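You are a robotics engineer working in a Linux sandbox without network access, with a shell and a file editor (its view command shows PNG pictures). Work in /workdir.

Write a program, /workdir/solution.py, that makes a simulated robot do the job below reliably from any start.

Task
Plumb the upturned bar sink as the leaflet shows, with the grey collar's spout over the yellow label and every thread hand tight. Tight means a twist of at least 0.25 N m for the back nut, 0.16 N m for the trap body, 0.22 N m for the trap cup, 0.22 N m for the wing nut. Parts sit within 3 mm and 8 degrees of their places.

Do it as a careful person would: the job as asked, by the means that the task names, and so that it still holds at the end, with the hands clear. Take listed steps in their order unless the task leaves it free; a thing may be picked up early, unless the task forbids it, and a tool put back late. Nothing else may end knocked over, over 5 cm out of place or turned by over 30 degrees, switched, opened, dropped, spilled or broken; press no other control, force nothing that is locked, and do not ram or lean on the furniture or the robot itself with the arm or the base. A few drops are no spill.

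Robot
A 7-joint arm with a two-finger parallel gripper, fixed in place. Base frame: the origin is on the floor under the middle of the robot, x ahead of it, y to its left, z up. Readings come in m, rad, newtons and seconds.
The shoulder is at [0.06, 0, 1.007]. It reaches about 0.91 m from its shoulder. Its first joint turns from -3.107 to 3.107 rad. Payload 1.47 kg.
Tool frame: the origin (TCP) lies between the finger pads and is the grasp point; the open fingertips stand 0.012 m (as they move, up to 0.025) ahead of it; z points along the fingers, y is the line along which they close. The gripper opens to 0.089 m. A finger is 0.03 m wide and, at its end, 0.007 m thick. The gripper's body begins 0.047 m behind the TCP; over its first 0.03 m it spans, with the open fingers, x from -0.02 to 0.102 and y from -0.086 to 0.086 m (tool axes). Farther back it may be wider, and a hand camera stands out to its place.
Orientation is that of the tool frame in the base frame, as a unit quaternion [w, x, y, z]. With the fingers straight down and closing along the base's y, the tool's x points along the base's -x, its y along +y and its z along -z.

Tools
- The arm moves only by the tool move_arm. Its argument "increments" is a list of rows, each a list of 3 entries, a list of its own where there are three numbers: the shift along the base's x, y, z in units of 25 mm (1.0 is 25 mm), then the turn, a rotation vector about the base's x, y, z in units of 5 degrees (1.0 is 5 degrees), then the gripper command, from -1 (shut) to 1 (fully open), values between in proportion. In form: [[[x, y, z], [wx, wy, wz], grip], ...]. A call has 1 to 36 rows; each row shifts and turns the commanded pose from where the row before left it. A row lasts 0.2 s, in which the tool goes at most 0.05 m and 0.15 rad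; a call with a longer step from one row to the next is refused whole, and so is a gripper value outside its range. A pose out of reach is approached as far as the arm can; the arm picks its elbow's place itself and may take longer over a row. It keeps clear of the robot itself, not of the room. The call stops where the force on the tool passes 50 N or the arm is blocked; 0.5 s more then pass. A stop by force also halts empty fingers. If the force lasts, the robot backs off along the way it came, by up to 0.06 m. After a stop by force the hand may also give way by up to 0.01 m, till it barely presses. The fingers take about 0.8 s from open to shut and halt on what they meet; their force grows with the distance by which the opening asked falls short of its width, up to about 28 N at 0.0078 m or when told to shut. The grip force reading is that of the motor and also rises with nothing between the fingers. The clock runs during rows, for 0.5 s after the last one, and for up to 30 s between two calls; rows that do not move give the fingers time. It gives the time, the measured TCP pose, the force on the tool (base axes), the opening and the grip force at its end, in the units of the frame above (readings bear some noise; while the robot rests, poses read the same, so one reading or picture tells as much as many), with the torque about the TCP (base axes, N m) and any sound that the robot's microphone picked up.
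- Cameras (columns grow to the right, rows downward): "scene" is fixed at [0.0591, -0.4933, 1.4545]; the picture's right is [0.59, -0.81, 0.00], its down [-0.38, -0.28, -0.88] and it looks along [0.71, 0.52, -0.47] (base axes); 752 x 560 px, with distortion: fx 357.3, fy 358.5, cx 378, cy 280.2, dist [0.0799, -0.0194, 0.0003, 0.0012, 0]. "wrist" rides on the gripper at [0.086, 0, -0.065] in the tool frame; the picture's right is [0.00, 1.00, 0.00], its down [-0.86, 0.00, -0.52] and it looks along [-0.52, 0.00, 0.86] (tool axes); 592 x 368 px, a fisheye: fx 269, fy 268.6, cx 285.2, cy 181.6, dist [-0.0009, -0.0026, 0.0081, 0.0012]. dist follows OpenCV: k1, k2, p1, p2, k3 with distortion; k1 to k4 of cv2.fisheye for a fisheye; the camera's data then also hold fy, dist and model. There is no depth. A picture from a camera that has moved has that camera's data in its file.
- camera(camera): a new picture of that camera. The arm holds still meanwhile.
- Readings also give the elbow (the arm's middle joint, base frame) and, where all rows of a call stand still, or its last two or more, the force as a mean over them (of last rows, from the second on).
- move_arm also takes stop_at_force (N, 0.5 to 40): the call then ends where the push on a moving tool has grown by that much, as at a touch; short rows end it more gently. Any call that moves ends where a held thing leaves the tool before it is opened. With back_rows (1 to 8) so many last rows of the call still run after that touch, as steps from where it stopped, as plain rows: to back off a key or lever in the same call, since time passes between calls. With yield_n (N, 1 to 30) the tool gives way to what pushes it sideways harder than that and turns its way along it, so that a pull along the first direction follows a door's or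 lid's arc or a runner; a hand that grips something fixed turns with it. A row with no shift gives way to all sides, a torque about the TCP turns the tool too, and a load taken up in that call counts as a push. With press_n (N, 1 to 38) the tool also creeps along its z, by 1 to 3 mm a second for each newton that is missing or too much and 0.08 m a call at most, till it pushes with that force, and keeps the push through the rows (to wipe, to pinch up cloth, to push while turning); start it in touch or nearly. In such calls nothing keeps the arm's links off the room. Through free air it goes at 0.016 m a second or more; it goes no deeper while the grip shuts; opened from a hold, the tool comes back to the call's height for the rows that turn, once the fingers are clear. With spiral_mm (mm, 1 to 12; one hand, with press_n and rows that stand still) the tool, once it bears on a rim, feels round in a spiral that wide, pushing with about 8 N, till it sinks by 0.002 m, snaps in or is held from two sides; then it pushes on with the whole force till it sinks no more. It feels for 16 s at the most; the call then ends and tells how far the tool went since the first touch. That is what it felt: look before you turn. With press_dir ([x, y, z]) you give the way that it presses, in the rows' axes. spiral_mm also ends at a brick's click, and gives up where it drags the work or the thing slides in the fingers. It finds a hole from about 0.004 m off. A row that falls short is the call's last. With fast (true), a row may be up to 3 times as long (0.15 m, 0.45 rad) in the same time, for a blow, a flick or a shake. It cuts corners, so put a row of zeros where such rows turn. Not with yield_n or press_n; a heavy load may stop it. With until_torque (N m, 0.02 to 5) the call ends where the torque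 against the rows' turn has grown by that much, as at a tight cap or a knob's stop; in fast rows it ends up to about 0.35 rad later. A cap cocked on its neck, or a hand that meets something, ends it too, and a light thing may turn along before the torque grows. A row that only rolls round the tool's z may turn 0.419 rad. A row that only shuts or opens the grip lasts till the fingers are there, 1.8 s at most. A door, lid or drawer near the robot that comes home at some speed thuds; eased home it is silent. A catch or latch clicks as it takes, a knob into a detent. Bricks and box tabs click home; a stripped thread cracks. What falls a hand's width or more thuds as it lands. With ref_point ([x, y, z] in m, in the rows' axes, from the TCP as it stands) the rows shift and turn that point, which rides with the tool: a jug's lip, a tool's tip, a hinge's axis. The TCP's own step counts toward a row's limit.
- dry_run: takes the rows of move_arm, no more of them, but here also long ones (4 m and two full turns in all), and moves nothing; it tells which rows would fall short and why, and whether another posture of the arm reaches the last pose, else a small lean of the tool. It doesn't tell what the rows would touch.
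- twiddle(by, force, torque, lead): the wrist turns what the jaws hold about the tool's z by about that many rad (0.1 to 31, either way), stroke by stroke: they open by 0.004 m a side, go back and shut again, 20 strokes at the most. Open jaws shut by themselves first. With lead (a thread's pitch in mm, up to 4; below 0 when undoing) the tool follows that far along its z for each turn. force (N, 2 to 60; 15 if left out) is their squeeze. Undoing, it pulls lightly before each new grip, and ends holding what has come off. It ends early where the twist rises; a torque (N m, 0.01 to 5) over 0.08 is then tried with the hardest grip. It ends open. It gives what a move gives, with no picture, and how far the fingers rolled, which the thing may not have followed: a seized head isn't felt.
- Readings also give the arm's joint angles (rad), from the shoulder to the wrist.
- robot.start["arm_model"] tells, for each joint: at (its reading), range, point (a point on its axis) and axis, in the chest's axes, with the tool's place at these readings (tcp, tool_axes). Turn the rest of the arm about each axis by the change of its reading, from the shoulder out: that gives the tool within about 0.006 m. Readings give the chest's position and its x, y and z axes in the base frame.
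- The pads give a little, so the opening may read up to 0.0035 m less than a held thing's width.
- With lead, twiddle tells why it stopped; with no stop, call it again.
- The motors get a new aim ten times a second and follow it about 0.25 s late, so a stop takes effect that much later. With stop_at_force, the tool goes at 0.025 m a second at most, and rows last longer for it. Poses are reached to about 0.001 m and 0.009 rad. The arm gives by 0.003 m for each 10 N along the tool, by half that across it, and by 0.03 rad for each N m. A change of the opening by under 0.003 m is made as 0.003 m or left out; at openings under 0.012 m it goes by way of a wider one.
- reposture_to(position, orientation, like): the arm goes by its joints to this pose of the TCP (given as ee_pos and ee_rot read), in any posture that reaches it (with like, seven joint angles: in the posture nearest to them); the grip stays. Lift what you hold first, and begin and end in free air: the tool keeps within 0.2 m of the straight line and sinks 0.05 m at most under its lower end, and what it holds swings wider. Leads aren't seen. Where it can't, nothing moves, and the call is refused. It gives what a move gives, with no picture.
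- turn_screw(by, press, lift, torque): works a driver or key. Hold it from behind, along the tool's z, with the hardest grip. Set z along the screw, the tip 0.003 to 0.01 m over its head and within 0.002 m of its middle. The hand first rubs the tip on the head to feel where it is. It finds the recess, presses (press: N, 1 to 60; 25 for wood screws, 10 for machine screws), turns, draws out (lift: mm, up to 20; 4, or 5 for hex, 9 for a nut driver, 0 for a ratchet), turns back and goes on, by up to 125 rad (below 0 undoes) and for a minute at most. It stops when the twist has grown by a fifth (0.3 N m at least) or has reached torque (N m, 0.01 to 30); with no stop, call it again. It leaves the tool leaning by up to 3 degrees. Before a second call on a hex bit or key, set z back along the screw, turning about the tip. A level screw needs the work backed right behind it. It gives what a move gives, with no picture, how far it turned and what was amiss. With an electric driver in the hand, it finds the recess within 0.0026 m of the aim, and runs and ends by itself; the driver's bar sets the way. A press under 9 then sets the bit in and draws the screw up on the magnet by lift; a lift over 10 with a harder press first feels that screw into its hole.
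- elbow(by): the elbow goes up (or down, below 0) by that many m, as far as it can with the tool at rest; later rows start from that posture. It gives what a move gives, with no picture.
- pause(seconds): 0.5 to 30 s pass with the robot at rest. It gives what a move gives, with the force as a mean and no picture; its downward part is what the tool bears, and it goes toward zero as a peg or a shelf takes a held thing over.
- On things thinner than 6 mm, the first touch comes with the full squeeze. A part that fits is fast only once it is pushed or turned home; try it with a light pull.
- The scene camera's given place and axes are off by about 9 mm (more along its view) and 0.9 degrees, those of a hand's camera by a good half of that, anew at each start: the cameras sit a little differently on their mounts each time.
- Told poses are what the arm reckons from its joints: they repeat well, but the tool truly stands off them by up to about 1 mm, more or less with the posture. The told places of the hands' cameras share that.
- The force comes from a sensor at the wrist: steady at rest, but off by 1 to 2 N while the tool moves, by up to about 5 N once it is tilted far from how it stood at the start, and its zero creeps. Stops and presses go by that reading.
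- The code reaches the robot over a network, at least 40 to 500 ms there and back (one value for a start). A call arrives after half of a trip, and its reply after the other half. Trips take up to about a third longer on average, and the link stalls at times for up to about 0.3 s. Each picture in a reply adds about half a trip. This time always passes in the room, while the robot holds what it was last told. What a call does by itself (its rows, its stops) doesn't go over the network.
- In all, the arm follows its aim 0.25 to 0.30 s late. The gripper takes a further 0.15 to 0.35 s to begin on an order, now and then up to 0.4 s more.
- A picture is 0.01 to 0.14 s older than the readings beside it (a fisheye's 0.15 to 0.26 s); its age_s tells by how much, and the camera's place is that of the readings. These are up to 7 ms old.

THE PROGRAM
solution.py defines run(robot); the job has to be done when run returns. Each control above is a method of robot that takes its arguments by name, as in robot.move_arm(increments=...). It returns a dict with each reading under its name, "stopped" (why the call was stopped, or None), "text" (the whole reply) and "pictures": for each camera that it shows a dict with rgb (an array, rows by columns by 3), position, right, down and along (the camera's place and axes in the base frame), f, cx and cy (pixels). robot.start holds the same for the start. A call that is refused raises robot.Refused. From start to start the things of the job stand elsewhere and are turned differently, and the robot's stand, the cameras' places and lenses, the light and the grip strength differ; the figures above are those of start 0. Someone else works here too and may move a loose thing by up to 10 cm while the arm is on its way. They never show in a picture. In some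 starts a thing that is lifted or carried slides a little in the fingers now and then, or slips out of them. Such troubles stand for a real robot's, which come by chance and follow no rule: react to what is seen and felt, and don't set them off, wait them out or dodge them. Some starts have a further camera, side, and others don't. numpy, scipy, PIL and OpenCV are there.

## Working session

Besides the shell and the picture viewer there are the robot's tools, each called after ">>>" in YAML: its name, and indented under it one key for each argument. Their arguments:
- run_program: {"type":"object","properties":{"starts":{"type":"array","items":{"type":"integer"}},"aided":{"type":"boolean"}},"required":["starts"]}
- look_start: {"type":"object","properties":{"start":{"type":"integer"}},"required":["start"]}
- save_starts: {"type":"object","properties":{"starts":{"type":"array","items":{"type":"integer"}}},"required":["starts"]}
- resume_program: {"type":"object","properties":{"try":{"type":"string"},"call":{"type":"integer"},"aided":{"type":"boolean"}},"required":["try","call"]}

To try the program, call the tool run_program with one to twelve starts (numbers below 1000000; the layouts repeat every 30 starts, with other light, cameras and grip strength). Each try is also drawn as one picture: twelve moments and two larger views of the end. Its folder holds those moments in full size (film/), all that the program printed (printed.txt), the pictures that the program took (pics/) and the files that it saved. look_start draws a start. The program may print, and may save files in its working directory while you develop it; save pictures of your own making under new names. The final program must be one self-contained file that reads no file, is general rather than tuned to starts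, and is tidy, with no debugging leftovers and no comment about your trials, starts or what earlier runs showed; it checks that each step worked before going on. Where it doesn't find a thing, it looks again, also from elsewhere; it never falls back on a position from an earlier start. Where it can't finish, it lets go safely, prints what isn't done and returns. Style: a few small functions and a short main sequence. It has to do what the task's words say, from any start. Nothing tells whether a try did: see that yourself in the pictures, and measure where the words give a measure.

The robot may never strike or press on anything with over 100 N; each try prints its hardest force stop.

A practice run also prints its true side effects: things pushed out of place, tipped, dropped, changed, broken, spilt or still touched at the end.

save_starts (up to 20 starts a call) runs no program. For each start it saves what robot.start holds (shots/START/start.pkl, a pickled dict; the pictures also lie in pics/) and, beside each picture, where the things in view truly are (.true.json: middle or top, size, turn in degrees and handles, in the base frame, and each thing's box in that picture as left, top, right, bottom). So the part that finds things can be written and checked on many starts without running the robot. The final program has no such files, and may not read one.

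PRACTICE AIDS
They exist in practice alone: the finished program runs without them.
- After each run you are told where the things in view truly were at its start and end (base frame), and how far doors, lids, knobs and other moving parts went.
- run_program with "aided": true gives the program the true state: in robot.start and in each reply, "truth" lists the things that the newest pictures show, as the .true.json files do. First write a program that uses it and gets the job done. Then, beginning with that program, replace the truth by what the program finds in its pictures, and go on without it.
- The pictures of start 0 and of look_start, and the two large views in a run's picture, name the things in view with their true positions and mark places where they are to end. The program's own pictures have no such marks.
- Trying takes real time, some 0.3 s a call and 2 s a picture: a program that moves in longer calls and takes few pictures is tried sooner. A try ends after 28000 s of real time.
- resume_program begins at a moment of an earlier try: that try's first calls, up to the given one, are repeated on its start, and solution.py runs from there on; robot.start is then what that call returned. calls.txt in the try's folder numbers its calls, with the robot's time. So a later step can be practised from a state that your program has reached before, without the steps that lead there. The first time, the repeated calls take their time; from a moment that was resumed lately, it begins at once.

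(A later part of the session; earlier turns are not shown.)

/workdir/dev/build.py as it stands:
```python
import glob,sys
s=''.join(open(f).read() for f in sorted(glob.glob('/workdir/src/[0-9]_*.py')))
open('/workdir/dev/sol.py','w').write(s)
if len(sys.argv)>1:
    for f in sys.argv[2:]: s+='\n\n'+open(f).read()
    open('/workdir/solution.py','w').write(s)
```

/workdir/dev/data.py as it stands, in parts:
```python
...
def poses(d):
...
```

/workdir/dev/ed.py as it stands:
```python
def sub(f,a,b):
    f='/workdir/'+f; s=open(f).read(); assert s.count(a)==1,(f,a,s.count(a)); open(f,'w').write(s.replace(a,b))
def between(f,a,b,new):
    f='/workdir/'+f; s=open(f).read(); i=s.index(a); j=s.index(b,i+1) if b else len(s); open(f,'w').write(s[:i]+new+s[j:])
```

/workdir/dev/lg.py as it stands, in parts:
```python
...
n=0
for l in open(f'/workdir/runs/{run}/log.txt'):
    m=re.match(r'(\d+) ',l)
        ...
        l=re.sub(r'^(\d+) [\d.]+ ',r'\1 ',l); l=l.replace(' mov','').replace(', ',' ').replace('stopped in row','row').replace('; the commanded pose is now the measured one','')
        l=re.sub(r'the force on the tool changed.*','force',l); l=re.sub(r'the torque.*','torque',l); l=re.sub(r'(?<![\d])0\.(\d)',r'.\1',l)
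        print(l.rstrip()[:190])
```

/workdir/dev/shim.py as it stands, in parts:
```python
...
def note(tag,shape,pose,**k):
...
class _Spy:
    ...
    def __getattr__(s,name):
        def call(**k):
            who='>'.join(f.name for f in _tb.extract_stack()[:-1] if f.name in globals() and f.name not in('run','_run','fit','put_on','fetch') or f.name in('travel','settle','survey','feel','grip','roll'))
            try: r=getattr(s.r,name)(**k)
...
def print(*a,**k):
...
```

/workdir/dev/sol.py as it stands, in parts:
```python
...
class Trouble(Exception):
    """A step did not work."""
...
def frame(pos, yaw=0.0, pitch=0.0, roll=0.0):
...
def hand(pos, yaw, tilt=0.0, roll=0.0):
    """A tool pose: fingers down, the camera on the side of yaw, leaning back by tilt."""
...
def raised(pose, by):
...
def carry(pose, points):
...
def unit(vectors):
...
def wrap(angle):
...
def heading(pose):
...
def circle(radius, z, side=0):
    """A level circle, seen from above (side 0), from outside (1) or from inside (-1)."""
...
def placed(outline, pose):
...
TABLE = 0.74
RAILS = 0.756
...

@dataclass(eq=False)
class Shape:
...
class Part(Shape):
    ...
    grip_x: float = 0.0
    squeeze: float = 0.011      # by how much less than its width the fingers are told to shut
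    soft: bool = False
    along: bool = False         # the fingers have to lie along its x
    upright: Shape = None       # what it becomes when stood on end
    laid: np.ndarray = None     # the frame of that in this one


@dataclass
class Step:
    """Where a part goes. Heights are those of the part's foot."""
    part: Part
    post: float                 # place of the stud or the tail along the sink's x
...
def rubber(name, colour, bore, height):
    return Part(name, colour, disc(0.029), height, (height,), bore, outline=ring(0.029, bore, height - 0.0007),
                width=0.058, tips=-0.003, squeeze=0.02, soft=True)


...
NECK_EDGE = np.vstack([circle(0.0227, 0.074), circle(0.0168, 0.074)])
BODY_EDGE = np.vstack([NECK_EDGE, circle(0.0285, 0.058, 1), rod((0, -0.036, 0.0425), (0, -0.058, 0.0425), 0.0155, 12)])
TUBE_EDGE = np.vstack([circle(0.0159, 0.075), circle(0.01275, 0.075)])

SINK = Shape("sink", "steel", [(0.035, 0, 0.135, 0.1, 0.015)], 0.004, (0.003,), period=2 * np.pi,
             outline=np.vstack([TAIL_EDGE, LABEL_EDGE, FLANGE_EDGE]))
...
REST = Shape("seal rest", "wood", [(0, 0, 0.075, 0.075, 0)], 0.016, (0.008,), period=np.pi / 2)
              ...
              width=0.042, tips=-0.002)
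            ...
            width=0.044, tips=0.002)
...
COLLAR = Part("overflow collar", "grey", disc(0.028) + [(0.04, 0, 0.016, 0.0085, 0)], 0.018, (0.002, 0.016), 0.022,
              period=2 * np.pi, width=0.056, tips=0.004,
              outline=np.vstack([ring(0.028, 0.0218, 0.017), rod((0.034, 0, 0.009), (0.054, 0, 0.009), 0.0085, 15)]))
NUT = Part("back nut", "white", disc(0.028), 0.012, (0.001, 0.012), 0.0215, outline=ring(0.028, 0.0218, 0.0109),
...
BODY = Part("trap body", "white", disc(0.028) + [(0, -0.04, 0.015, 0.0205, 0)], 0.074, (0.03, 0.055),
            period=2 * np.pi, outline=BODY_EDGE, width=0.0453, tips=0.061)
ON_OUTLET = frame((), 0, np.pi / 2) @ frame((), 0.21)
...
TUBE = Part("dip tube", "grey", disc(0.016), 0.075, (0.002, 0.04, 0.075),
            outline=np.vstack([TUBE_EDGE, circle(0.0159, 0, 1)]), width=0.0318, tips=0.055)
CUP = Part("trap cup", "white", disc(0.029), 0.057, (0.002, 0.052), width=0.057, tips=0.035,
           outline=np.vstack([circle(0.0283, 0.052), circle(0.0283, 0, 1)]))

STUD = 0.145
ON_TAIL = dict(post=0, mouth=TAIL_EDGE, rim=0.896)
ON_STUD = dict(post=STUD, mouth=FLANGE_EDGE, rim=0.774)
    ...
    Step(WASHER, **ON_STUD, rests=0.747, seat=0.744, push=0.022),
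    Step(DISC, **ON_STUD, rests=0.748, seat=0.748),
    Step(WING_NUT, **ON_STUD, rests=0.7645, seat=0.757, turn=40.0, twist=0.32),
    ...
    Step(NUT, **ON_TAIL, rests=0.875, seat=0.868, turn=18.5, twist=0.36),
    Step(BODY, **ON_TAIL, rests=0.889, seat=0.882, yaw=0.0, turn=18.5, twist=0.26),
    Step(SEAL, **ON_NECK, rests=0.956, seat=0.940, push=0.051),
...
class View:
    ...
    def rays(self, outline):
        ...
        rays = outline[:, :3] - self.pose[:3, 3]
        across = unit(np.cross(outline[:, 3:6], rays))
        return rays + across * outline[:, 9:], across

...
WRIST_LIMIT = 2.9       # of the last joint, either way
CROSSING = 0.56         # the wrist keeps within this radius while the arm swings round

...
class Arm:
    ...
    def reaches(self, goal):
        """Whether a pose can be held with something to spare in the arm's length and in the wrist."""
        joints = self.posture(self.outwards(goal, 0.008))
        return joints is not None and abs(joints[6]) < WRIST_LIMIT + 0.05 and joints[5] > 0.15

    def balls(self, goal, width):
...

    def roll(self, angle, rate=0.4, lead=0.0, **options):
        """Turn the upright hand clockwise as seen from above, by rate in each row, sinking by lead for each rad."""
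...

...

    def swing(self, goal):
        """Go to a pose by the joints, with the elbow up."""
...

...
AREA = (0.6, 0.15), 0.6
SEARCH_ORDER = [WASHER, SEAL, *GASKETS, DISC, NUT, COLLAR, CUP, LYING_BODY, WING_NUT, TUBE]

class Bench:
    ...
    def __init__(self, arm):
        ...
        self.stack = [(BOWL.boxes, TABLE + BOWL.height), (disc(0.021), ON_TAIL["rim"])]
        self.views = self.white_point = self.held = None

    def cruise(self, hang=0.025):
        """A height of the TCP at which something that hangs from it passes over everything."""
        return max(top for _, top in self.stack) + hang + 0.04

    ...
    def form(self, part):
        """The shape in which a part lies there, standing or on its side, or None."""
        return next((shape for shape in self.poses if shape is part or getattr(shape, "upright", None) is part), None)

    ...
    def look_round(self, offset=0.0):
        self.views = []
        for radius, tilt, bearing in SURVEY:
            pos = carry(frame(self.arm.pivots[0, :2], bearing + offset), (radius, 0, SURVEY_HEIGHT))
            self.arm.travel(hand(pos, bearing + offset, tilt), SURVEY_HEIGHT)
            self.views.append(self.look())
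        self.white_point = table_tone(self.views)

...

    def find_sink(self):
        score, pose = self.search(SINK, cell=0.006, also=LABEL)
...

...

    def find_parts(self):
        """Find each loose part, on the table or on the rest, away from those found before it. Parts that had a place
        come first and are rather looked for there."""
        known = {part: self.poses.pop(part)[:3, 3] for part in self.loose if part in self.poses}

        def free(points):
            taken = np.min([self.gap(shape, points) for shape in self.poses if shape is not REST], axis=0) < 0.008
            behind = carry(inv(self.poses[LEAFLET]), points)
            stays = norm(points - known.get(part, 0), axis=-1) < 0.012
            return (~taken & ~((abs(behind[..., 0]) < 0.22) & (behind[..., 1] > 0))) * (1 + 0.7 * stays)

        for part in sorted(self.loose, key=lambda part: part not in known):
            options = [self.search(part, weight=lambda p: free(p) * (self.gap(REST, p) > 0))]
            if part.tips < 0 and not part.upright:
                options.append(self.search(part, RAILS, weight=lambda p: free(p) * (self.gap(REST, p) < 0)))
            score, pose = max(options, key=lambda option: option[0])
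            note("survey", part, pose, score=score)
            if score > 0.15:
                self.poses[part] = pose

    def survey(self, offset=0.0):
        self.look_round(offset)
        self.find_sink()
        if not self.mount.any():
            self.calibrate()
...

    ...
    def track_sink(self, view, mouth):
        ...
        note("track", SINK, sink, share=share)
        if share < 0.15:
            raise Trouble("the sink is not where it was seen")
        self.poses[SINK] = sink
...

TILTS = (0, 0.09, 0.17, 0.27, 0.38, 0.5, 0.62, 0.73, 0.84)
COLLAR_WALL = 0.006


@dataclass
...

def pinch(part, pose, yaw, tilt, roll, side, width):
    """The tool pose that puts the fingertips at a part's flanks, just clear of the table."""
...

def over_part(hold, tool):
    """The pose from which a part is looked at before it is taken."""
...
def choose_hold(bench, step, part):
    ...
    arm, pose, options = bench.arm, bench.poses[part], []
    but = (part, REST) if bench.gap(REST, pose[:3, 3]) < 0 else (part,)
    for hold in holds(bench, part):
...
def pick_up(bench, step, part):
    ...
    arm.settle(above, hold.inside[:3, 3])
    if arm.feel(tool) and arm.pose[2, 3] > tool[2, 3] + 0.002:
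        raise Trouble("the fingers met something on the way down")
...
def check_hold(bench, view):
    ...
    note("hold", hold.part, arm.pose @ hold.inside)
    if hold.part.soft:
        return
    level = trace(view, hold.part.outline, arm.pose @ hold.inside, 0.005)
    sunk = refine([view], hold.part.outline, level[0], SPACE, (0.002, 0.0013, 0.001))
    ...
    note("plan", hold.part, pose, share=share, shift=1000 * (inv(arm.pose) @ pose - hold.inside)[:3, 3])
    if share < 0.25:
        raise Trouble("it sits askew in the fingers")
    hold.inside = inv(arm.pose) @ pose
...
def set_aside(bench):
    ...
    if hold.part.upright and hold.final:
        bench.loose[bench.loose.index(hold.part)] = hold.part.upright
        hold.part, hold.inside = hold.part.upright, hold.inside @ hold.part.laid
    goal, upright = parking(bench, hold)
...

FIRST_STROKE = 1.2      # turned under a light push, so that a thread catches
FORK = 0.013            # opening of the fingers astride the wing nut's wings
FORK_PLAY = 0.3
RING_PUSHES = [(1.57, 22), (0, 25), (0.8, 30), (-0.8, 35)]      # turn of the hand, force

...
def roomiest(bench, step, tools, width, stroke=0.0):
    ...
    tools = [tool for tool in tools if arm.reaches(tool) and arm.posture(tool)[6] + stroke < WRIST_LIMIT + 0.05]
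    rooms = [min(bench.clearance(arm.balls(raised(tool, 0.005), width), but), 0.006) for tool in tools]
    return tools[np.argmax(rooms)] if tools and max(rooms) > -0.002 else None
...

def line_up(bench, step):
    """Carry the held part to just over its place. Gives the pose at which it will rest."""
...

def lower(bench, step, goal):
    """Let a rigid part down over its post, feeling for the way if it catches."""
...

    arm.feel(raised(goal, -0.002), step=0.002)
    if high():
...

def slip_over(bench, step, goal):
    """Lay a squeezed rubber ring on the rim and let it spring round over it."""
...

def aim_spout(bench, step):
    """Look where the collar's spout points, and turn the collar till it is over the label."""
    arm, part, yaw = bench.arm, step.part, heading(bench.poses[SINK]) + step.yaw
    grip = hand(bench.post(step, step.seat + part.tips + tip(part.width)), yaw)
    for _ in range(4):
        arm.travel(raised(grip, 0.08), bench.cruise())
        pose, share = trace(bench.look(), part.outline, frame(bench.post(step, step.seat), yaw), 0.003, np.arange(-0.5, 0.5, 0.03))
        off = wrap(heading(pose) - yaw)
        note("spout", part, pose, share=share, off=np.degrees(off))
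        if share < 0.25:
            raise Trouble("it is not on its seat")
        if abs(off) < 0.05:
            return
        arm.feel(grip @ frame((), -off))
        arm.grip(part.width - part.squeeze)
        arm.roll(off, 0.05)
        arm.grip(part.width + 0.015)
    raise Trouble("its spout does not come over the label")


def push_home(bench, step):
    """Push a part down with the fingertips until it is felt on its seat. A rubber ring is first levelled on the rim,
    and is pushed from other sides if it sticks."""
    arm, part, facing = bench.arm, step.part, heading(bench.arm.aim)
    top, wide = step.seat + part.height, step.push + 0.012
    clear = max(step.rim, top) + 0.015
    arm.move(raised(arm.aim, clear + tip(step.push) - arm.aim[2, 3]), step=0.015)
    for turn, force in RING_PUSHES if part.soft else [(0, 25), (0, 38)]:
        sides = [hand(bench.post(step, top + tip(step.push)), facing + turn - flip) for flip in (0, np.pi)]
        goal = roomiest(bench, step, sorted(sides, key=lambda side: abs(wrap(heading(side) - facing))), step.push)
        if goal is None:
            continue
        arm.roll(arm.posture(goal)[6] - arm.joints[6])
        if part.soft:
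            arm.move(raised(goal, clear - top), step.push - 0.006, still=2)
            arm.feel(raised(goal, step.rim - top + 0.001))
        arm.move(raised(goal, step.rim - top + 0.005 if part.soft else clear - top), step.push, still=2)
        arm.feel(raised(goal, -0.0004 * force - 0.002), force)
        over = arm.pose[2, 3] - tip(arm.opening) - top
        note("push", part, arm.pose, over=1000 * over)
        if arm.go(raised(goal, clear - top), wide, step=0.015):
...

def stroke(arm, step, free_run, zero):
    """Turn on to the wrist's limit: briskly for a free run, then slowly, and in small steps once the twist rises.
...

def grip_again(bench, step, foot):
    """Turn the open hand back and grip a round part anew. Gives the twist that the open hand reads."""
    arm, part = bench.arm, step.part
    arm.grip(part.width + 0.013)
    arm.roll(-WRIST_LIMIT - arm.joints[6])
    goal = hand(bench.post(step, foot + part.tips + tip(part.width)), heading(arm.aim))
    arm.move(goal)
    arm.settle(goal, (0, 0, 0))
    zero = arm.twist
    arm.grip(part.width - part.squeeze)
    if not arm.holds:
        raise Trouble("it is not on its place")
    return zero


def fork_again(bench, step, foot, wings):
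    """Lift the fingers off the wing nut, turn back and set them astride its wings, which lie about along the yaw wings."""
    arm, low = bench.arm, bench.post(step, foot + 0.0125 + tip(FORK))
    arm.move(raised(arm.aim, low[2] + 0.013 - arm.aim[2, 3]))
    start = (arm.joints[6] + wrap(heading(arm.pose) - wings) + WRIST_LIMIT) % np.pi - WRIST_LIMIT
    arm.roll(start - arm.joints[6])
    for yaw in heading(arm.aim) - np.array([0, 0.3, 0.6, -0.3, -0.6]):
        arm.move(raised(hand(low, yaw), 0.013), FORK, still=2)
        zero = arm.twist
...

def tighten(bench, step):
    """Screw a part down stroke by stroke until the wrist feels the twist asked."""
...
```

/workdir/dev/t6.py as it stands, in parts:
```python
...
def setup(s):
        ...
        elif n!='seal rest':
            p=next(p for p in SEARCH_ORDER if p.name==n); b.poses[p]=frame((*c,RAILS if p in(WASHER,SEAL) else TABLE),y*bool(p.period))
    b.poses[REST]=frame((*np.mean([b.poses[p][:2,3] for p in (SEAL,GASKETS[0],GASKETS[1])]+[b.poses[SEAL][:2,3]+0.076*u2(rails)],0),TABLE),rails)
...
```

```bash
cd /workdir; cp -r src /tmp/src_v34; cat > /tmp/p.py <<'E'
from ed import *
M,S,A,B,P,F=['src/'+n+'.py' for n in ('1_model','2_sight','3_arm','4_bench','5_pick','6_fit')]
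# model
sub(M,'''    squeeze: float = 0.011      # by how much less than its width the fingers are told to shut
    soft: bool = False
''','''    sides: tuple = (0,)         # 0: it is taken across its width; 1 or -1: by its wall on that side
''')
sub(M,'''    laid: np.ndarray = None     # the frame of that in this one
''','''    laid: np.ndarray = None     # the frame of that in this one
    crown: np.ndarray = None    # its round top edges, if it hides the mouth that it goes on

    @property
    def soft(self):
        return 0 not in self.sides
''')
sub(M,"width=0.058, tips=-0.003, squeeze=0.02, soft=True)","width=0.058, tips=0.001, sides=(1, -1))")
sub(M,"period=2 * np.pi, width=0.056, tips=0.004,\n","period=2 * np.pi, width=0.056, tips=0.004, sides=(0, 1, -1),\n")
sub(M,"outline=BODY_EDGE, width=0.0453, tips=0.061)","outline=BODY_EDGE, width=0.0453, tips=0.061, crown=NECK_EDGE)")
sub(M,"width=0.0318, tips=0.055)","width=0.0318, tips=0.055, crown=TUBE_EDGE)")
sub(M,'''           outline=np.vstack([circle(0.0283, 0.052), circle(0.0283, 0, 1)]))''','''           outline=np.vstack([CUP_EDGE, circle(0.0283, 0, 1)]), crown=CUP_EDGE)''')
sub(M,'''circle(0.01275, 0.075)])
''','''circle(0.01275, 0.075)])
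CUP_EDGE = circle(0.0283, 0.052)
''')
sub(M,"seat=0.882, yaw=0.0,","seat=0.882, yaw=3.06,")
sub(M,"Step(DISC, **ON_STUD, rests=0.748, seat=0.748),","Step(DISC, **ON_STUD, rests=0.748, seat=0.748, push=0.022),")
# arm
sub(A,'''CROSSING = 0.56 ''','''SQUEEZE = 0.011         # the fingers are told to shut by this much less than a part's width
CROSSING = 0.56 ''')
sub(A,'''        joints = self.posture(self.outwards(goal, 0.008))
        return joints is not None and abs(joints[6]) < WRIST_LIMIT + 0.05 and joints[5] > 0.15
''','''        postures = (self.posture(self.outwards(goal, by)) for by in (0.008, 0))
        return all(joints is not None and abs(joints[6]) < WRIST_LIMIT + 0.05 and joints[5] > 0.15 for joints in postures)
''')
sub(A,'''    def roll(self''','''    def clamp(self, width, tolerance=0.005):
        """Shut the fingers on a thing. Tells whether something of that width is between them."""
        self.grip(max(width - SQUEEZE, 0))
        return self.holds and abs(self.opening - width) < tolerance

    def roll(self''')
between(A,'    def swing(self',None,'''    def swing(self, goal, joints, splits=2):
        """Go to a pose by the joints, in two halves if the robot finds no way at once."""
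        x, y, z, w = Rotation.from_matrix(goal[:3, :3]).as_quat()
        try:
            self.read(self.robot.reposture_to(position=goal[:3, 3].tolist(), orientation=[w, x, y, z], like=joints.tolist()))
        except self.robot.Refused:
            if not splits:
                raise
            middle = (self.joints + joints) / 2
            half_way = self.chain(middle)[0]
            self.swing(raised(half_way, (goal - half_way)[2, 3]), middle, splits - 1)
            self.swing(goal, joints, splits - 1)
        self.aim = self.pose if self.stopped else goal
        if self.stopped:
            raise Trouble(f"a move was stopped ({self.stopped})")

    def travel(self, goal, height, width=None):
        """Rise to a height, swing over and come down to a pose, ready to stop at a touch."""
        for pose in self.way_up(self.aim, height):
            self.move(pose)
        first, *rest = [goal, *self.way_up(goal, height)][::-1]
        joints = self.posture(first)
        if joints is None:
            raise Trouble("a pose is out of reach")
        self.swing(first, joints)
        for pose in rest or [goal]:
            self.move(pose, width, stop_at_force=8)
''')
# pick
between(P,'TILTS =','@dataclass','TILTS = (0, 0.09, 0.17, 0.27, 0.38, 0.5, 0.62, 0.73, 0.84)\n\n\n')
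between(P,'def pinch(','def over_part(','''def pinch(part, pose, ground, yaw, tilt, roll, side, width):
    """The tool pose that puts the fingertips at a part's flanks or astride its wall, just clear of the ground."""
    edge = min(0.015, 0.0025 / max(np.sin(tilt), 0.01))
    point = carry(pose, (part.grip_x, 0, part.tips)) + side * (part.width - width) / 2 * frame((), yaw)[:3, 1]
    point[2] = max(point[2], ground + 0.001 + edge * np.sin(tilt))
    return hand(point, yaw, tilt, roll) @ frame((0.015 - edge, 0, -tip(width)))


def directions(bench, part):
    """Yaws of the hand that suit a part, each with how far it is off the best one."""
    pose = bench.poses[part]
    if part.along:
        axis, slants = heading(pose), (0,) if part.upright else (0, -0.4, 0.4, -0.8, 0.8)
    elif bench.on_rest(pose) and part is WASHER:
        axis, slants = heading(bench.poses[REST]), (0, -0.12, 0.12)
    else:
        yaws = bench.arm.bearing(pose[:3, 3]) + np.arange(-2.8, 2.9, 0.2)
        return [(yaw, 0) for yaw in yaws if not bench.on_rest(pose) or abs(np.sin(yaw - heading(bench.poses[REST]))) > 0.55]
    return [(axis + flip + slant, abs(slant)) for flip, slant in product((0, np.pi), slants)]


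def holds(bench, part):
    """The ways to take a part where it lies."""
    pose = bench.poses[part]
    ground = pose[2, 3] - part.origin - 0.008 * (bench.on_rest(pose) and part is WASHER)
    rolls = (0, -0.13, 0.13, -0.26, 0.26) if part.upright else (0,)
    for (yaw, slant), tilt, roll, side in product(directions(bench, part), TILTS, rolls, part.sides):
        width = part.width / 2 - np.sqrt(part.bore ** 2 - 0.015 ** 2) if side else part.width
        opening = 0.05 if slant > 0.2 else width + (0.01 if side else 0.012 if part is WING_NUT else 0.015)
        final = tilt <= (0.17 if part is WASHER else 0) and slant < 0.2 and bool(side) == part.soft
        if part.upright:
            final = final and np.cos(yaw - heading(pose)) > 0
        wrist = abs(wrap(yaw - bench.arm.bearing(pose[:3, 3])))
        cost = 2 * (not final) + tilt * (1 + 4 * part.soft) + slant + abs(roll) + 0.25 * abs(side) + 0.05 * wrist
        if part is COLLAR:
            cost += 0.2 * abs(np.sin(yaw - heading(pose)))
        yield Hold(part, inv(pinch(part, pose, ground, yaw, tilt, roll, side, width)) @ pose, width, opening, final, cost)


''')
sub(P,"but = (part, REST) if bench.gap(REST, pose[:3, 3]) < 0 else (part,)","but = (part, REST) if bench.on_rest(pose) else (part,)")
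between(P,'    if arm.feel(tool) and','    across =','''    thin = part.height < 0.006 and not (bench.on_rest(pose) and part is WASHER)
    if arm.feel(raised(tool, -0.003 * thin), 3) and arm.pose[2, 3] > tool[2, 3] + 0.002:
        raise Trouble("the fingers met something on the way down")
    if thin:
        arm.go(raised(arm.pose, 0.001))
    if not arm.clamp(hold.width):
        raise Trouble("the fingers did not close on it")
''')
sub(P,'''    if hold.part.soft:
        return
''','')
sub(P,'''        bench.loose[bench.loose.index(hold.part)] = hold.part.upright
''','')
# bench
sub(B,"CUP, LYING_BODY, WING_NUT, TUBE]","CUP, BODY, WING_NUT, TUBE]")
sub(B,'''        self.views = self.white_point = self.held = None
''','''        self.top, self.turned = ON_TAIL["rim"], 0.0
        self.views = self.white_point = self.held = None
''')
sub(B,"return max(top for _, top in self.stack) + hang + 0.04","return self.top + hang + 0.05")
sub(B,'''        for radius, tilt, bearing in SURVEY:
            pos = carry(frame(self.arm.pivots[0, :2], bearing + offset), (radius, 0, SURVEY_HEIGHT))
            self.arm.travel(hand(pos, bearing + offset, tilt), SURVEY_HEIGHT)
''','''        for radius, tilt, bearing in SURVEY:
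            pos = carry(frame(self.arm.pivots[0, :2], bearing + offset), (radius, 0, max(SURVEY_HEIGHT, self.cruise())))
            self.arm.travel(hand(pos, bearing + offset, tilt), pos[2])
''')
sub(B,'''    def find_sink(self):''','''    def on_rest(self, pose):
        return self.gap(REST, pose[:3, 3]) < 0

    def find_sink(self):''')
between(B,'    def find_parts(self','    def survey(','''    def find_parts(self):
        """Find each loose part, on the table or on the rest, away from those found before it. Parts that had a place
        come first and are rather looked for there."""
        known = {form: self.poses.pop(form)[:3, 3] for form in map(self.form, self.loose) if form}

        def free(points):
            taken = np.min([self.gap(shape, points) for shape in self.poses if shape is not REST], axis=0) < 0.008
            behind = carry(inv(self.poses[LEAFLET]), points)
            stays = norm(points - known.get(form, 0), axis=-1) < 0.012
            near = norm(points[..., :2] - self.arm.pivots[0, :2], axis=-1) < 0.9
            return (near & ~taken & ~((abs(behind[..., 0]) < 0.22) & (behind[..., 1] > 0))) * (1 + 0.7 * stays)

        for part in sorted(self.loose, key=lambda part: not any(form in known for form in forms(part))):
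            options = []
            for form in forms(part):
                options.append((*self.search(form, weight=lambda p: free(p) * (self.gap(REST, p) > 0)), form))
                if form.height < 0.006:
                    options.append((*self.search(form, RAILS, weight=lambda p: free(p) * (self.gap(REST, p) < 0)), form))
            score, pose, form = max(options, key=lambda option: option[0])
            note("survey", form, pose, score=score)
            if score > 0.15:
                self.poses[form] = pose

''')
sub(B,'''        return next((shape for shape in self.poses if shape is part or getattr(shape, "upright", None) is part), None)''',
'''        return next((form for form in forms(part) if form in self.poses), None)''')
sub(B,"if share < 0.15:\n            raise Trouble(\"the sink is not where","if share < 0.25:\n            raise Trouble(\"the sink is not where")
sub(M,'''STUD = 0.145
''','''

def forms(part):
    """The shapes in which a part may lie about."""
    return [part] + [form for form in (LYING_BODY,) if form.upright is part]


STUD = 0.145
''')
# fit
sub(F,"RING_PUSHES = [(1.57, 22), (0, 25), (0.8, 30), (-0.8, 35)]      # turn of the hand, force",
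"HOOK_SLANT = 0.18       # of a rubber ring that is hooked over its post\nPUSHES = [(0, 22), (1.57, 25), (0.8, 30), (-0.8, 38)]      # turn of the hand, force")
sub(F,"rooms = [min(bench.clearance(arm.balls(raised(tool, 0.005), width), but), 0.006) for tool in tools]",
      "rooms = [min(bench.clearance(arm.balls(tool, width) + (0, 0, 0.005, 0), but), 0.006) for tool in tools]")
between(F,'def line_up(','def lower(','''def sight_post(bench, step, tool, height, mouth):
    """Come to over a tool pose at a step's place and follow the sink by a mouth there. Gives the picture."""
    arm, look = bench.arm, tool @ frame((0 if step.post else -0.05, 0, 0))
    for pose in arm.way_up(look, height)[-1:] * bool(step.post) + [look]:
        arm.travel(pose, height)
        view = bench.look()
        bench.track_sink(view, mouth)
    return view


def line_up(bench, step):
    """Carry the held part to just over its place. Gives the pose at which it will rest."""
    arm, hold = bench.arm, bench.held
    goal = approach(bench, step, hold)
    if goal is None:
        raise Trouble("the hand finds no room at its place")
    check_hold(bench, sight_post(bench, step, raised(goal, step.rim - step.rests + 0.045), bench.cruise(hold.hang), step.mouth))
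    if step.yaw is None:
        goal = hold.tool(bench.post(step, step.rests), heading(goal))
    else:
        goal = frame(bench.post(step, step.rests), heading(bench.poses[SINK]) + step.yaw) @ inv(hold.inside)
    if step.part.soft:
        goal = hooked(goal, hold)
    arm.move(raised(goal, step.rim - step.rests + 0.025), step=0.015)
    above = raised(goal, step.rim - step.rests + 0.007 + 0.005 * step.part.soft)
    arm.move(above, step=0.01, stop_at_force=5)
    arm.settle(above, hold.inside[:3, 3])
    return goal


''')
sub(F,"arm.feel(raised(goal, -0.002), step=0.002)","arm.feel(goal, step=0.002)")
between(F,'def slip_over(','def aim_spout(','''def hooked(tool, hold):
    """The tool pose that slants a ring about its middle, its free side low and a little beyond the post."""
    side = np.sign(hold.inside[1, 3])
    middle = frame(hold.inside[:3, 3])
    return tool @ middle @ frame((0, 0.002 * side, 0), 0, 0, HOOK_SLANT * side) @ inv(middle)


def hook_on(bench, step, goal):
    """Lower a slanted rubber ring till the finger in it is on the rim, and draw its free side against the post."""
    arm, hold = bench.arm, bench.held
    back = unit((goal[:3, 3] - carry(goal, hold.inside[:3, 3] * (0, 1, 0))) * (1, 1, 0))
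    arm.feel(raised(goal, -0.005), 3, step=0.002)
    note("hook", step.part, arm.pose @ hold.inside)
    if (arm.pose @ hold.inside)[2, 3] > step.rim + 0.002:
        raise Trouble("it does not go over its post")
    arm.go(frame(0.003 * back) @ raised(goal, (arm.pose - goal)[2, 3]), step=0.001)
    arm.feel(raised(arm.aim, -0.003), 3, step=0.002)
    note("hook", step.part, arm.pose @ hold.inside)


def put_on(bench, step):
    """Bring a step's part onto its post, start its thread if it has one, and let go."""
    arm = bench.arm
    fetch(bench, step)
    goal = line_up(bench, step)
    (hook_on if step.part.soft else lower)(bench, step, goal)
    if step.turn:
        foot = carry(arm.pose, bench.held.inside[:3, 3]) - arm.pose[:3, 3]
        arm.roll(FIRST_STROKE, 0.12, press_n=4, until_torque=0.15, ref_point=foot.tolist())
    bench.turned = FIRST_STROKE
    let_go(bench)


def foot_height(bench, step):
    """How far down its thread a part has come."""
    return step.rests + (step.seat - step.rests) * min(bench.turned / step.turn, 1) if step.turn else step.seat


def look_again(bench, step):
    """Follow the sink with the part on its post. Gives the picture."""
    arm, part, foot = bench.arm, step.part, foot_height(bench, step)
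    top = max(step.rim + 0.005, foot + part.height)
    yaws = sorted(facings(bench, step)[:2 + 4 * (not step.post)], key=lambda yaw: abs(wrap(yaw - heading(arm.aim))))
    tool = roomiest(bench, step, [hand(bench.post(step, top + 0.065), yaw) for yaw in yaws], arm.width)
    if tool is None:
        raise Trouble("the hand finds no room at its place")
    mouth = step.mouth if part.crown is None else placed(part.crown, frame((0, 0, foot - TABLE)))
    return sight_post(bench, step, tool, bench.cruise(), mouth)


''')
between(F,'def aim_spout(','def stroke(','''def aim_spout(bench, step):
    """Look where the collar's spout points, and turn the collar till it is over the label."""
    arm, part, yaw = bench.arm, step.part, heading(bench.poses[SINK]) + step.yaw
    grip = hand(bench.post(step, step.seat + part.tips + tip(part.width)), yaw)
    for _ in range(4):
        arm.travel(raised(grip, 0.08), bench.cruise(), part.width + 0.015)
        pose, share = trace(bench.look(), part.outline, frame(bench.post(step, step.seat), yaw), 0.003, np.arange(-0.5, 0.5, 0.03))
        off = wrap(heading(pose) - yaw)
        note("spout", part, pose, share=share, off=np.degrees(off))
        if share < 0.25:
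            raise Trouble("it is not on its seat")
        if abs(off) < 0.05:
            return
        arm.feel(grip @ frame((), -off))
        if arm.clamp(part.width):
            arm.roll(off, 0.05)
        arm.grip(part.width + 0.015)
    raise Trouble("its spout does not come over the label")


def push_home(bench, step):
    """Push a part down with the fingertips until it is felt on its seat, harder and from other sides if it sticks."""
    arm, part, facing = bench.arm, step.part, heading(bench.arm.aim)
    top = step.seat + part.height
    for turn, force in PUSHES:
        sides = [hand(bench.post(step, top + tip(step.push)), facing + turn * part.soft - flip) for flip in (0, np.pi)]
        goal = roomiest(bench, step, sorted(sides, key=lambda side: abs(wrap(heading(side) - facing))), step.push)
        if goal is None:
            continue
        clear = raised(goal, max(step.rim - top, 0) + 0.015)
        arm.roll(arm.posture(goal)[6] - arm.joints[6])
        arm.move(clear, step.push, still=2)
        arm.settle(clear, (0, 0, 0))
        arm.feel(raised(goal, -0.0004 * force - 0.002), force)
        over = arm.pose[2, 3] - tip(arm.opening) - top
        note("push", part, arm.pose, over=1000 * over)
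        if arm.go(clear, step.push + 0.012, step=0.015):
            arm.move(clear, step=0.015)
        if abs(over) < 0.0022:
            return
        if over < 0:
            raise Trouble("it is not on its post")
    raise Trouble("it does not go down to its seat")


''')
between(F,'def grip_again(','def fork_again(','''def grip_again(bench, step, foot):
    """Turn the open hand back and grip a round part anew. Gives the twist that the open hand reads."""
    arm, part = bench.arm, step.part
    arm.grip(part.width + 0.013)
    arm.roll(-WRIST_LIMIT - arm.joints[6])
    goal = hand(bench.post(step, foot + part.tips + tip(part.width)), heading(arm.aim))
    arm.move(raised(goal, max((arm.aim - goal)[2, 3], 0)))
    arm.move(goal, stop_at_force=6)
    arm.settle(goal, (0, 0, 0))
    zero = arm.twist
    if not arm.clamp(part.width):
        raise Trouble("it is not on its place")
    return zero


''')
between(F,'def tighten(',None,'''def tighten(bench, step, view):
    """Screw a part down stroke by stroke until the wrist feels the twist asked."""
    arm, part, play = bench.arm, step.part, FORK_PLAY * (step.part is WING_NUT)
    if play:
        seen, share = trace(view, part.outline, frame(bench.post(step, foot_height(bench, step))), 0.003, part.yaws(0.1))
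        note("wings", part, seen, share=share)
        wings = heading(seen)
    limit, tight = max(bench.turned, step.turn) + 10, False
    while not tight and bench.turned < limit:
        foot = foot_height(bench, step)
        zero = fork_again(bench, step, foot, wings) if play else grip_again(bench, step, foot)
        start = arm.joints[6]
        tight = stroke(arm, step, step.turn - bench.turned - 2, zero)
        bench.turned += arm.joints[6] - start - play
        wings = heading(arm.pose) + play
        note("stroke", step.part, arm.pose, turned=bench.turned, twist=arm.twist - zero)
    if play:
        arm.roll(-play)
    else:
        arm.grip(part.width + 0.013)
    if not tight or bench.turned < 0.75 * step.turn:
        raise Trouble("its thread does not run to a tight seat")


def finish(bench, step):
    """Bring a part that is on its post to its seat."""
    bench.top = max(bench.top, step.rests + step.part.height)
    view = look_again(bench, step)
    if step.part is COLLAR:
        aim_spout(bench, step)
    if step.push:
        push_home(bench, step)
    if step.turn:
        tighten(bench, step, view)


def free_hand(bench):
    arm = bench.arm
    arm.aim = arm.pose
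    if bench.held and arm.holds:
        set_aside(bench)
    elif arm.holds:
        arm.grip(arm.opening + 0.012)
    bench.held = None


def fit(bench, step):
    """Do a step. After any trouble, look at the whole table again: a part that no longer lies there is on its post."""
    for attempt in range(ATTEMPTS):
        try:
            if attempt or not bench.form(step.part):
                free_hand(bench)
                bench.survey((0, 0.12, -0.12)[attempt % 3])
            if bench.form(step.part):
                put_on(bench, step)
            finish(bench, step)
        except (Trouble, bench.arm.robot.Refused) as trouble:
            print(f"{step.part.name}: {trouble}")
        else:
            bench.loose.remove(step.part)
            bench.stack.append(([(step.post, 0, 0, 0, step.part.radius)], step.seat + step.part.height))
            note("fitted", step.part, None)
            return True
    return False


def withdraw(bench):
    """Put down whatever is still held, and lift the hand clear."""
    arm = bench.arm
    try:
        free_hand(bench)
    except (Trouble, arm.robot.Refused):
        arm.feel(raised(arm.pose, TABLE - arm.pose[2, 3]), 3, step=0.02)
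        arm.grip(arm.opening + 0.012)
    for pose in arm.way_up(arm.pose, bench.cruise(0.06)):
        arm.go(pose)


def run(robot):
    bench, to_do = Bench(Arm(robot)), list(STEPS)
    while to_do and fit(bench, to_do[0]):
        to_do.pop(0)
    withdraw(bench)
    print(f"Not done: {', '.join(step.part.name for step in to_do)}" if to_do else "All parts are fitted.")
''')
sub(F,"FIRST_STROKE = 1.2 ","ATTEMPTS = 6\nFIRST_STROKE = 1.2 ")
sub(F,'''    arm.move(raised(arm.aim, low[2] + 0.013 - arm.aim[2, 3]))
''','''    arm.move(raised(arm.aim, max(low[2] + 0.013 - arm.aim[2, 3], 0)))
''')
sub(F,"arm.move(raised(hand(low, yaw), 0.013), FORK, still=2)","arm.move(raised(hand(low, yaw), 0.013), FORK, still=2, stop_at_force=8)")
sub('dev/shim.py',"f.name not in('run','_run','fit','put_on','fetch')","f.name not in('run','_run','fit','put_on','fetch','finish','_pick')")
E
cd dev; PYTHONPATH=. python3 /tmp/p.py && python3 build.py && sed -i 's/p=next(p for p in SEARCH_ORDER if p.name==n)/p=next(p for p in SEARCH_ORDER if p.name==n)/; s/{.W. if h.width==COLLAR_WALL else ..}/{"W" if h.width<0.014 else ""}/' t6.py && sed -i "s/{\"W\" if h.width<0.014 else \"\"}/{'W' if h.width<0.014 else ''}/" t6.py && timeout 500 python3 t6.py 0 7 14 19 22 25 26 | tail -n 7
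```

```text
0 wash/0/11>8 disc/0/17>13 nut/0/13>1 gaskW/0/38>190 coll/0/23>144 gaskW/0/62>190 nut*/15/67 body*/0/16 sealW/0/87>244 tube/0/43>230 cup/0/79>253 4
7 wash/0/11>8 disc/0/22>13 nut/0/74>1 gaskW/0/37>175 coll*/10/48 gaskW/0/57>175 nut/0/51>155 body/0/39 sealW/0/87>227 tube/0/38>214 cup/0/102>259 3
14 wash/0/11>8 disc/0/43>13 nut/0/42>1 gaskW/0/39>201 coll*/36/28 gaskW/0/64>201 nut*/5/45 body/0/33 sealW/0/87>248 tube/0/125>258 cup/0/64>277 6
19 wash/0/10>8 disc/0/27>13 nut/0/39>1 gaskW/0/39>205 coll*/22/43 gaskW/0/63>205 nut*/10/53 body/0/80 sealW/0/87>251 tube/0/54>232 cup/0/102>280 5
22 wash/0/10>8 disc/0/24>13 nut/0/16>1 gaskW/0/32>210 coll*/15/45 gaskW/0/39>210 nut*/42/39 body/0/17 sealW/0/87>256 tube/0/77>264 cup/0/73>278 5
25 wash/0/10>8 disc/0/27>13 nut/0/31>1 gaskW/0/35>178 coll*/15/22 gaskW/0/44>178 nut*/22/31 body/15/73 sealW/0/77>221 tube/0/55>232 cup/0/36>261 5
26 wash/0/10>8 disc/0/27>13 nut/0/69>1 gaskW/0/38>196 coll*/29/63 gaskW/0/63>196 nut*/29/34 body/0/40 sealW/0/73>231 tube/0/74>243 cup/0/102>274 6
```

```bash
cd /workdir; cat > /tmp/p.py <<'E'
from ed import *
F='src/6_fit.py'
sub(F,'''    for attempt in range(ATTEMPTS):
''','''    bench.turned = 0.0
    for attempt in range(ATTEMPTS):
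''')
E
cd dev; PYTHONPATH=. python3 /tmp/p.py; cd ..; python3 dev/build.py x dev/shim.py; python3 -m pyflakes solution.py 2>/dev/null | head; cat > dev/sum.py <<'E'
# one compact block per run: sum.py PREFIX [regex of ## tags to show]
import sys,glob,re
pat=sys.argv[2] if len(sys.argv)>2 else None
for d in sorted(glob.glob(f'/workdir/runs/{sys.argv[1]}*')):
    n=0;t=0;out=[]
    for l in open(d+'/log.txt'):
        m=re.match(r'(\d+) ([\d.]+)? ?',l)
        if m: n=int(m.group(1)); t=m.group(2) or t
        if l.startswith('@@') or l.startswith('REFUSED') or (pat and l.startswith('##') and re.search(pat,l)):
            l=re.sub(r'; the commanded.*','',l.rstrip()); l=re.sub(r'(?<![\d])0\.(\d)',r'.\1',l); l=re.sub(r' +',' ',l).replace(', ',' ')
            out.append(f'  {n} {l[3:170]}')
    print(d.split('/')[-1],f'n={n} t={t}'); print('\n'.join(out))
E
```

```text
(no output)
```

>>> run_program:
  starts: [150,151,152,153,154,155]
  aided: true

```text
start 150: the program ran to its end; ended at 810 s after 514 calls; force stops 0; side effects: none; picture: runs/037_start150/film.png
truly, at the start (base frame, m): bar sink middle [0.669, 0.109, 0.818], turned 85.0 degrees; black gasket middle [0.462, 0.439, 0.758], turned -86.0 degrees; overflow collar middle [0.688, 0.331, 0.749], turned -160.0 degrees; black gasket middle [0.468, 0.363, 0.758], turned -86.0 degrees; dip tube middle [0.599, -0.136, 0.777], turned 4.0 degrees; red seal middle [0.538, 0.445, 0.758], turned -86.0 degrees; blue washer middle [0.543, 0.369, 0.758], turned -86.0 degrees; clamp disc middle [0.66, -0.232, 0.744], turned -144.0 degrees; back nut middle [0.677, 0.454, 0.746], turned 168.0 degrees; trap body middle [0.706, -0.114, 0.765], turned 11.0 degrees; trap cup middle [0.507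, -0.146, 0.768], turned 95.0 degrees; wing nut middle [0.483, -0.233, 0.75], turned 23.0 degrees
truly, at the end (base frame, m): bar sink middle [0.668, 0.108, 0.818], turned 85.0 degrees; black gasket middle [0.462, 0.439, 0.758], turned -86.0 degrees; overflow collar middle [0.665, 0.06, 0.854], turned 86.0 degrees; black gasket middle [0.665, 0.073, 0.842], turned -124.0 degrees; dip tube middle [0.599, -0.136, 0.777], turned 4.0 degrees; red seal middle [0.538, 0.445, 0.758], turned -86.0 degrees; blue washer middle [0.677, 0.217, 0.746], turned -96.0 degrees; clamp disc middle [0.677, 0.218, 0.752], turned -25.0 degrees; back nut middle [0.677, 0.454, 0.746], turned 168.0 degrees; trap body middle [0.706, -0.114, 0.765], turned 11.0 degrees; trap cup middle [0.507, -0.146, 0.768], turned 95.0 degrees; wing nut middle [0.677, 0.218, 0.767], turned 102.0 degrees; seal rest middle [0.503, 0.404, 0.748], turned -86.0 degrees
wing nut: the fingers did not close on it
upper black gasket: it is not where it was seen
upper black gasket: it is not where it was seen
upper black gasket: it is not where it was seen
upper black gasket: it is not where it was seen
upper black gasket: it is not where it was seen
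upper black gasket: it is not where it was seen
Not done: upper black gasket, back nut, trap body, red seal, dip tube, trap cup

start 151: the program ran to its end; ended at 1392 s after 793 calls; force stops 0; side effects: none; picture: runs/037_start151/film.png
truly, at the start (base frame, m): bar sink middle [0.474, 0.238, 0.818], turned -89.0 degrees; black gasket middle [0.402, 0.537, 0.758], turned -91.0 degrees; overflow collar middle [0.52, 0.653, 0.749], turned -38.0 degrees; black gasket middle [0.4, 0.461, 0.758], turned -91.0 degrees; dip tube middle [0.329, 0.042, 0.777], turned -28.0 degrees; red seal middle [0.478, 0.535, 0.758], turned -91.0 degrees; blue washer middle [0.476, 0.459, 0.758], turned -91.0 degrees; clamp disc middle [0.608, -0.094, 0.744], turned -147.0 degrees; back nut middle [0.41, 0.627, 0.746], turned -99.0 degrees; trap body middle [0.653, 0.155, 0.765], turned -93.0 degrees; trap cup middle [0.782, 0.008, 0.768], turned 150.0 degrees; wing nut middle [0.479, -0.048, 0.75], turned 82.0 degrees
truly, at the end (base frame, m): bar sink middle [0.473, 0.237, 0.818], turned -89.0 degrees; black gasket middle [0.472, 0.273, 0.865], turned -104.0 degrees; overflow collar middle [0.473, 0.286, 0.854], turned -89.0 degrees; black gasket middle [0.474, 0.273, 0.842], turned -112.0 degrees; dip tube middle [0.472, 0.272, 0.944], turned -16.0 degrees; red seal middle [0.472, 0.272, 0.942], turned -116.0 degrees; blue washer middle [0.475, 0.128, 0.746], turned 89.0 degrees; clamp disc middle [0.475, 0.127, 0.752], turned 135.0 degrees; back nut middle [0.473, 0.272, 0.874], turned 174.0 degrees; trap body middle [0.489, 0.27, 0.919], turned -99.0 degrees; trap cup middle [0.473, 0.272, 0.973], turned 99.0 degrees; wing nut middle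 [0.475, 0.127, 0.767], turned 108.0 degrees; seal rest middle [0.439, 0.498, 0.748], turned -91.0 degrees
lower black gasket: it is not where it was seen
lower black gasket: it is not where it was seen
back nut: it is not where it was seen
All parts are fitted.

start 152: the program ran to its end; ended at 627 s after 352 calls; force stops 0; side effects: none; picture: runs/037_start152/film.png
truly, at the start (base frame, m): bar sink middle [0.501, 0.09, 0.818], turned 87.0 degrees; black gasket middle [0.408, 0.419, 0.758], turned -102.0 degrees; overflow collar middle [0.541, 0.532, 0.749], turned -22.0 degrees; black gasket middle [0.392, 0.345, 0.758], turned -102.0 degrees; dip tube middle [0.334, -0.092, 0.777], turned 163.0 degrees; red seal middle [0.482, 0.404, 0.758], turned -102.0 degrees; blue washer middle [0.467, 0.329, 0.758], turned -102.0 degrees; clamp disc middle [0.392, -0.16, 0.744], turned 9.0 degrees; back nut middle [0.575, 0.403, 0.746], turned -177.0 degrees; trap body middle [0.495, -0.285, 0.765], turned -48.0 degrees; trap cup middle [0.498, -0.154, 0.768], turned 141.0 degrees; wing nut middle [0.329, 0.22, 0.75], turned 54.0 degrees; seal rest middle [0.437, 0.374, 0.748], turned -102.0 degrees
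truly, at the end (base frame, m): bar sink middle [0.501, 0.09, 0.818], turned 87.0 degrees; black gasket middle [0.408, 0.419, 0.758], turned -102.0 degrees; overflow collar middle [0.541, 0.532, 0.749], turned -22.0 degrees; black gasket middle [0.392, 0.345, 0.758], turned -102.0 degrees; dip tube middle [0.334, -0.092, 0.777], turned 163.0 degrees; red seal middle [0.482, 0.404, 0.758], turned -102.0 degrees; blue washer middle [0.506, 0.2, 0.746], turned -95.0 degrees; clamp disc middle [0.507, 0.2, 0.752], turned 122.0 degrees; back nut middle [0.575, 0.403, 0.746], turned -177.0 degrees; trap body middle [0.495, -0.285, 0.765], turned -48.0 degrees; trap cup middle [0.498, -0.154, 0.768], turned 141.0 degrees; wing nut middle [0.507, 0.2, 0.767], turned 115.0 degrees; seal rest middle [0.437, 0.374, 0.748], turned -102.0 degrees
lower black gasket: it is not where it was seen
lower black gasket: it is not where it was seen
lower black gasket: it is not where it was seen
lower black gasket: it is not where it was seen
lower black gasket: it is not where it was seen
lower black gasket: it is not where it was seen
Not done: lower black gasket, overflow collar, upper black gasket, back nut, trap body, red seal, dip tube, trap cup

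start 153: the program ran to its end; ended at 823 s after 474 calls; force stops 0; side effects: none; picture: runs/037_start153/film.png
truly, at the start (base frame, m): bar sink middle [0.527, 0.145, 0.818], turned -90.0 degrees; black gasket middle [0.437, 0.473, 0.758], turned -116.0 degrees; overflow collar middle [0.708, 0.349, 0.749], turned -48.0 degrees; black gasket middle [0.404, 0.405, 0.758], turned -116.0 degrees; dip tube middle [0.56, -0.072, 0.777], turned -10.0 degrees; red seal middle [0.505, 0.44, 0.758], turned -116.0 degrees; blue washer middle [0.473, 0.372, 0.758], turned -116.0 degrees; clamp disc middle [0.724, -0.095, 0.744], turned 132.0 degrees; back nut middle [0.35, 0.249, 0.746], turned 161.0 degrees; trap body middle [0.733, 0.086, 0.765], turned 14.0 degrees; trap cup middle [0.457, -0.198, 0.768], turned 111.0 degrees; wing nut middle [0.355, 0.078, 0.75], turned -19.0 degrees; seal rest middle [0.455, 0.423, 0.748], turned -116.0 degrees
truly, at the end (base frame, m): bar sink middle [0.527, 0.146, 0.818], turned -90.0 degrees; black gasket middle [0.437, 0.473, 0.758], turned -116.0 degrees; overflow collar middle [0.526, 0.194, 0.854], turned -90.0 degrees; black gasket middle [0.527, 0.182, 0.842], turned -120.0 degrees; dip tube middle [0.56, -0.072, 0.777], turned -10.0 degrees; red seal middle [0.505, 0.44, 0.758], turned -116.0 degrees; clamp disc middle [0.527, 0.035, 0.752], turned 48.0 degrees; back nut middle [0.35, 0.249, 0.746], turned 161.0 degrees; trap body middle [0.733, 0.086, 0.765], turned 14.0 degrees; trap cup middle [0.457, -0.198, 0.768], turned 111.0 degrees; wing nut middle [0.526, 0.036, 0.767], turned -78.0 degrees; seal rest middle [0.455, 0.423, 0.748], turned -116.0 degrees
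upper black gasket: it is not where it was seen
upper black gasket: it is not where it was seen
upper black gasket: it is not where it was seen
upper black gasket: it is not where it was seen
upper black gasket: it is not where it was seen
upper black gasket: it is not where it was seen
Not done: upper black gasket, back nut, trap body, red seal, dip tube, trap cup

start 154: the program ran to its end; ended at 683 s after 408 calls; force stops 0; side effects: none; picture: runs/037_start154/film.png
truly, at the start (base frame, m): bar sink middle [0.51, 0.199, 0.818], turned -88.0 degrees; black gasket middle [0.417, 0.499, 0.758], turned -97.0 degrees; overflow collar middle [0.456, 0.591, 0.749], turned -11.0 degrees; black gasket middle [0.408, 0.423, 0.758], turned -97.0 degrees; dip tube middle [0.637, -0.029, 0.777], turned -100.0 degrees; red seal middle [0.492, 0.49, 0.758], turned -97.0 degrees; blue washer middle [0.483, 0.414, 0.758], turned -97.0 degrees; clamp disc middle [0.69, 0.066, 0.744], turned -111.0 degrees; back nut middle [0.594, 0.494, 0.746], turned 178.0 degrees; trap body middle [0.472, -0.033, 0.765], turned 178.0 degrees; trap cup middle [0.374, -0.112, 0.768], turned -178.0 degrees; wing nut middle [0.586, -0.07, 0.75], turned 115.0 degrees
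truly, at the end (base frame, m): bar sink middle [0.51, 0.199, 0.818], turned -88.0 degrees; black gasket middle [0.417, 0.499, 0.758], turned -97.0 degrees; overflow collar middle [0.456, 0.591, 0.749], turned -11.0 degrees; black gasket middle [0.408, 0.423, 0.758], turned -97.0 degrees; dip tube middle [0.637, -0.029, 0.777], turned -100.0 degrees; red seal middle [0.492, 0.49, 0.758], turned -97.0 degrees; blue washer middle [0.513, 0.09, 0.746], turned 89.0 degrees; clamp disc middle [0.514, 0.089, 0.752], turned 148.0 degrees; back nut middle [0.594, 0.494, 0.746], turned 178.0 degrees; trap body middle [0.472, -0.033, 0.765], turned 178.0 degrees; trap cup middle [0.374, -0.112, 0.768], turned -178.0 degrees; wing nut middle [0.513, 0.089, 0.767], turned -61.0 degrees; seal rest middle [0.45, 0.456, 0.748], turned -97.0 degrees
clamp disc: it is not where it was seen
lower black gasket: it is not where it was seen
lower black gasket: it is not where it was seen
lower black gasket: it is not where it was seen
lower black gasket: it is not where it was seen
lower black gasket: it is not where it was seen
lower black gasket: it is not where it was seen
Not done: lower black gasket, overflow collar, upper black gasket, back nut, trap body, red seal, dip tube, trap cup

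start 155: the program ran to its end; ended at 724 s after 364 calls; force stops 0; side effects: none; picture: runs/037_start155/film.png
truly, at the start (base frame, m): bar sink middle [0.482, 0.12, 0.818], turned -90.0 degrees; black gasket middle [0.371, 0.468, 0.758], turned -86.0 degrees; overflow collar middle [0.555, 0.413, 0.749], turned 117.0 degrees; black gasket middle [0.377, 0.392, 0.758], turned -86.0 degrees; dip tube middle [0.681, 0.148, 0.777], turned 128.0 degrees; red seal middle [0.447, 0.474, 0.758], turned -86.0 degrees; blue washer middle [0.452, 0.398, 0.758], turned -86.0 degrees; clamp disc middle [0.649, -0.109, 0.744], turned -94.0 degrees; back nut middle [0.589, 0.547, 0.746], turned -132.0 degrees; trap body middle [0.507, -0.175, 0.765], turned -113.0 degrees; trap cup middle [0.353, -0.127, 0.768], turned -174.0 degrees; wing nut middle [0.324, 0.047, 0.75], turned -100.0 degrees; seal rest middle [0.412, 0.433, 0.748], turned -86.0 degrees
truly, at the end (base frame, m): bar sink middle [0.482, 0.12, 0.818], turned -90.0 degrees; black gasket middle [0.371, 0.468, 0.758], turned -86.0 degrees; overflow collar middle [0.555, 0.413, 0.749], turned 117.0 degrees; black gasket middle [0.377, 0.392, 0.758], turned -86.0 degrees; dip tube middle [0.681, 0.148, 0.777], turned 128.0 degrees; red seal middle [0.447, 0.474, 0.758], turned -86.0 degrees; blue washer middle [0.482, 0.009, 0.746], turned 88.0 degrees; clamp disc middle [0.482, 0.009, 0.752], turned -171.0 degrees; back nut middle [0.589, 0.547, 0.746], turned -132.0 degrees; trap body middle [0.507, -0.175, 0.765], turned -113.0 degrees; trap cup middle [0.353, -0.127, 0.768], turned -174.0 degrees; wing nut middle [0.482, 0.01, 0.767], turned 114.0 degrees; seal rest middle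 [0.412, 0.433, 0.748], turned -86.0 degrees
lower black gasket: it is not where it was seen
lower black gasket: it is not where it was seen
lower black gasket: it is not where it was seen
lower black gasket: it is not where it was seen
lower black gasket: it is not where it was seen
lower black gasket: it is not where it was seen
Not done: lower black gasket, overflow collar, upper black gasket, back nut, trap body, red seal, dip tube, trap cup
```

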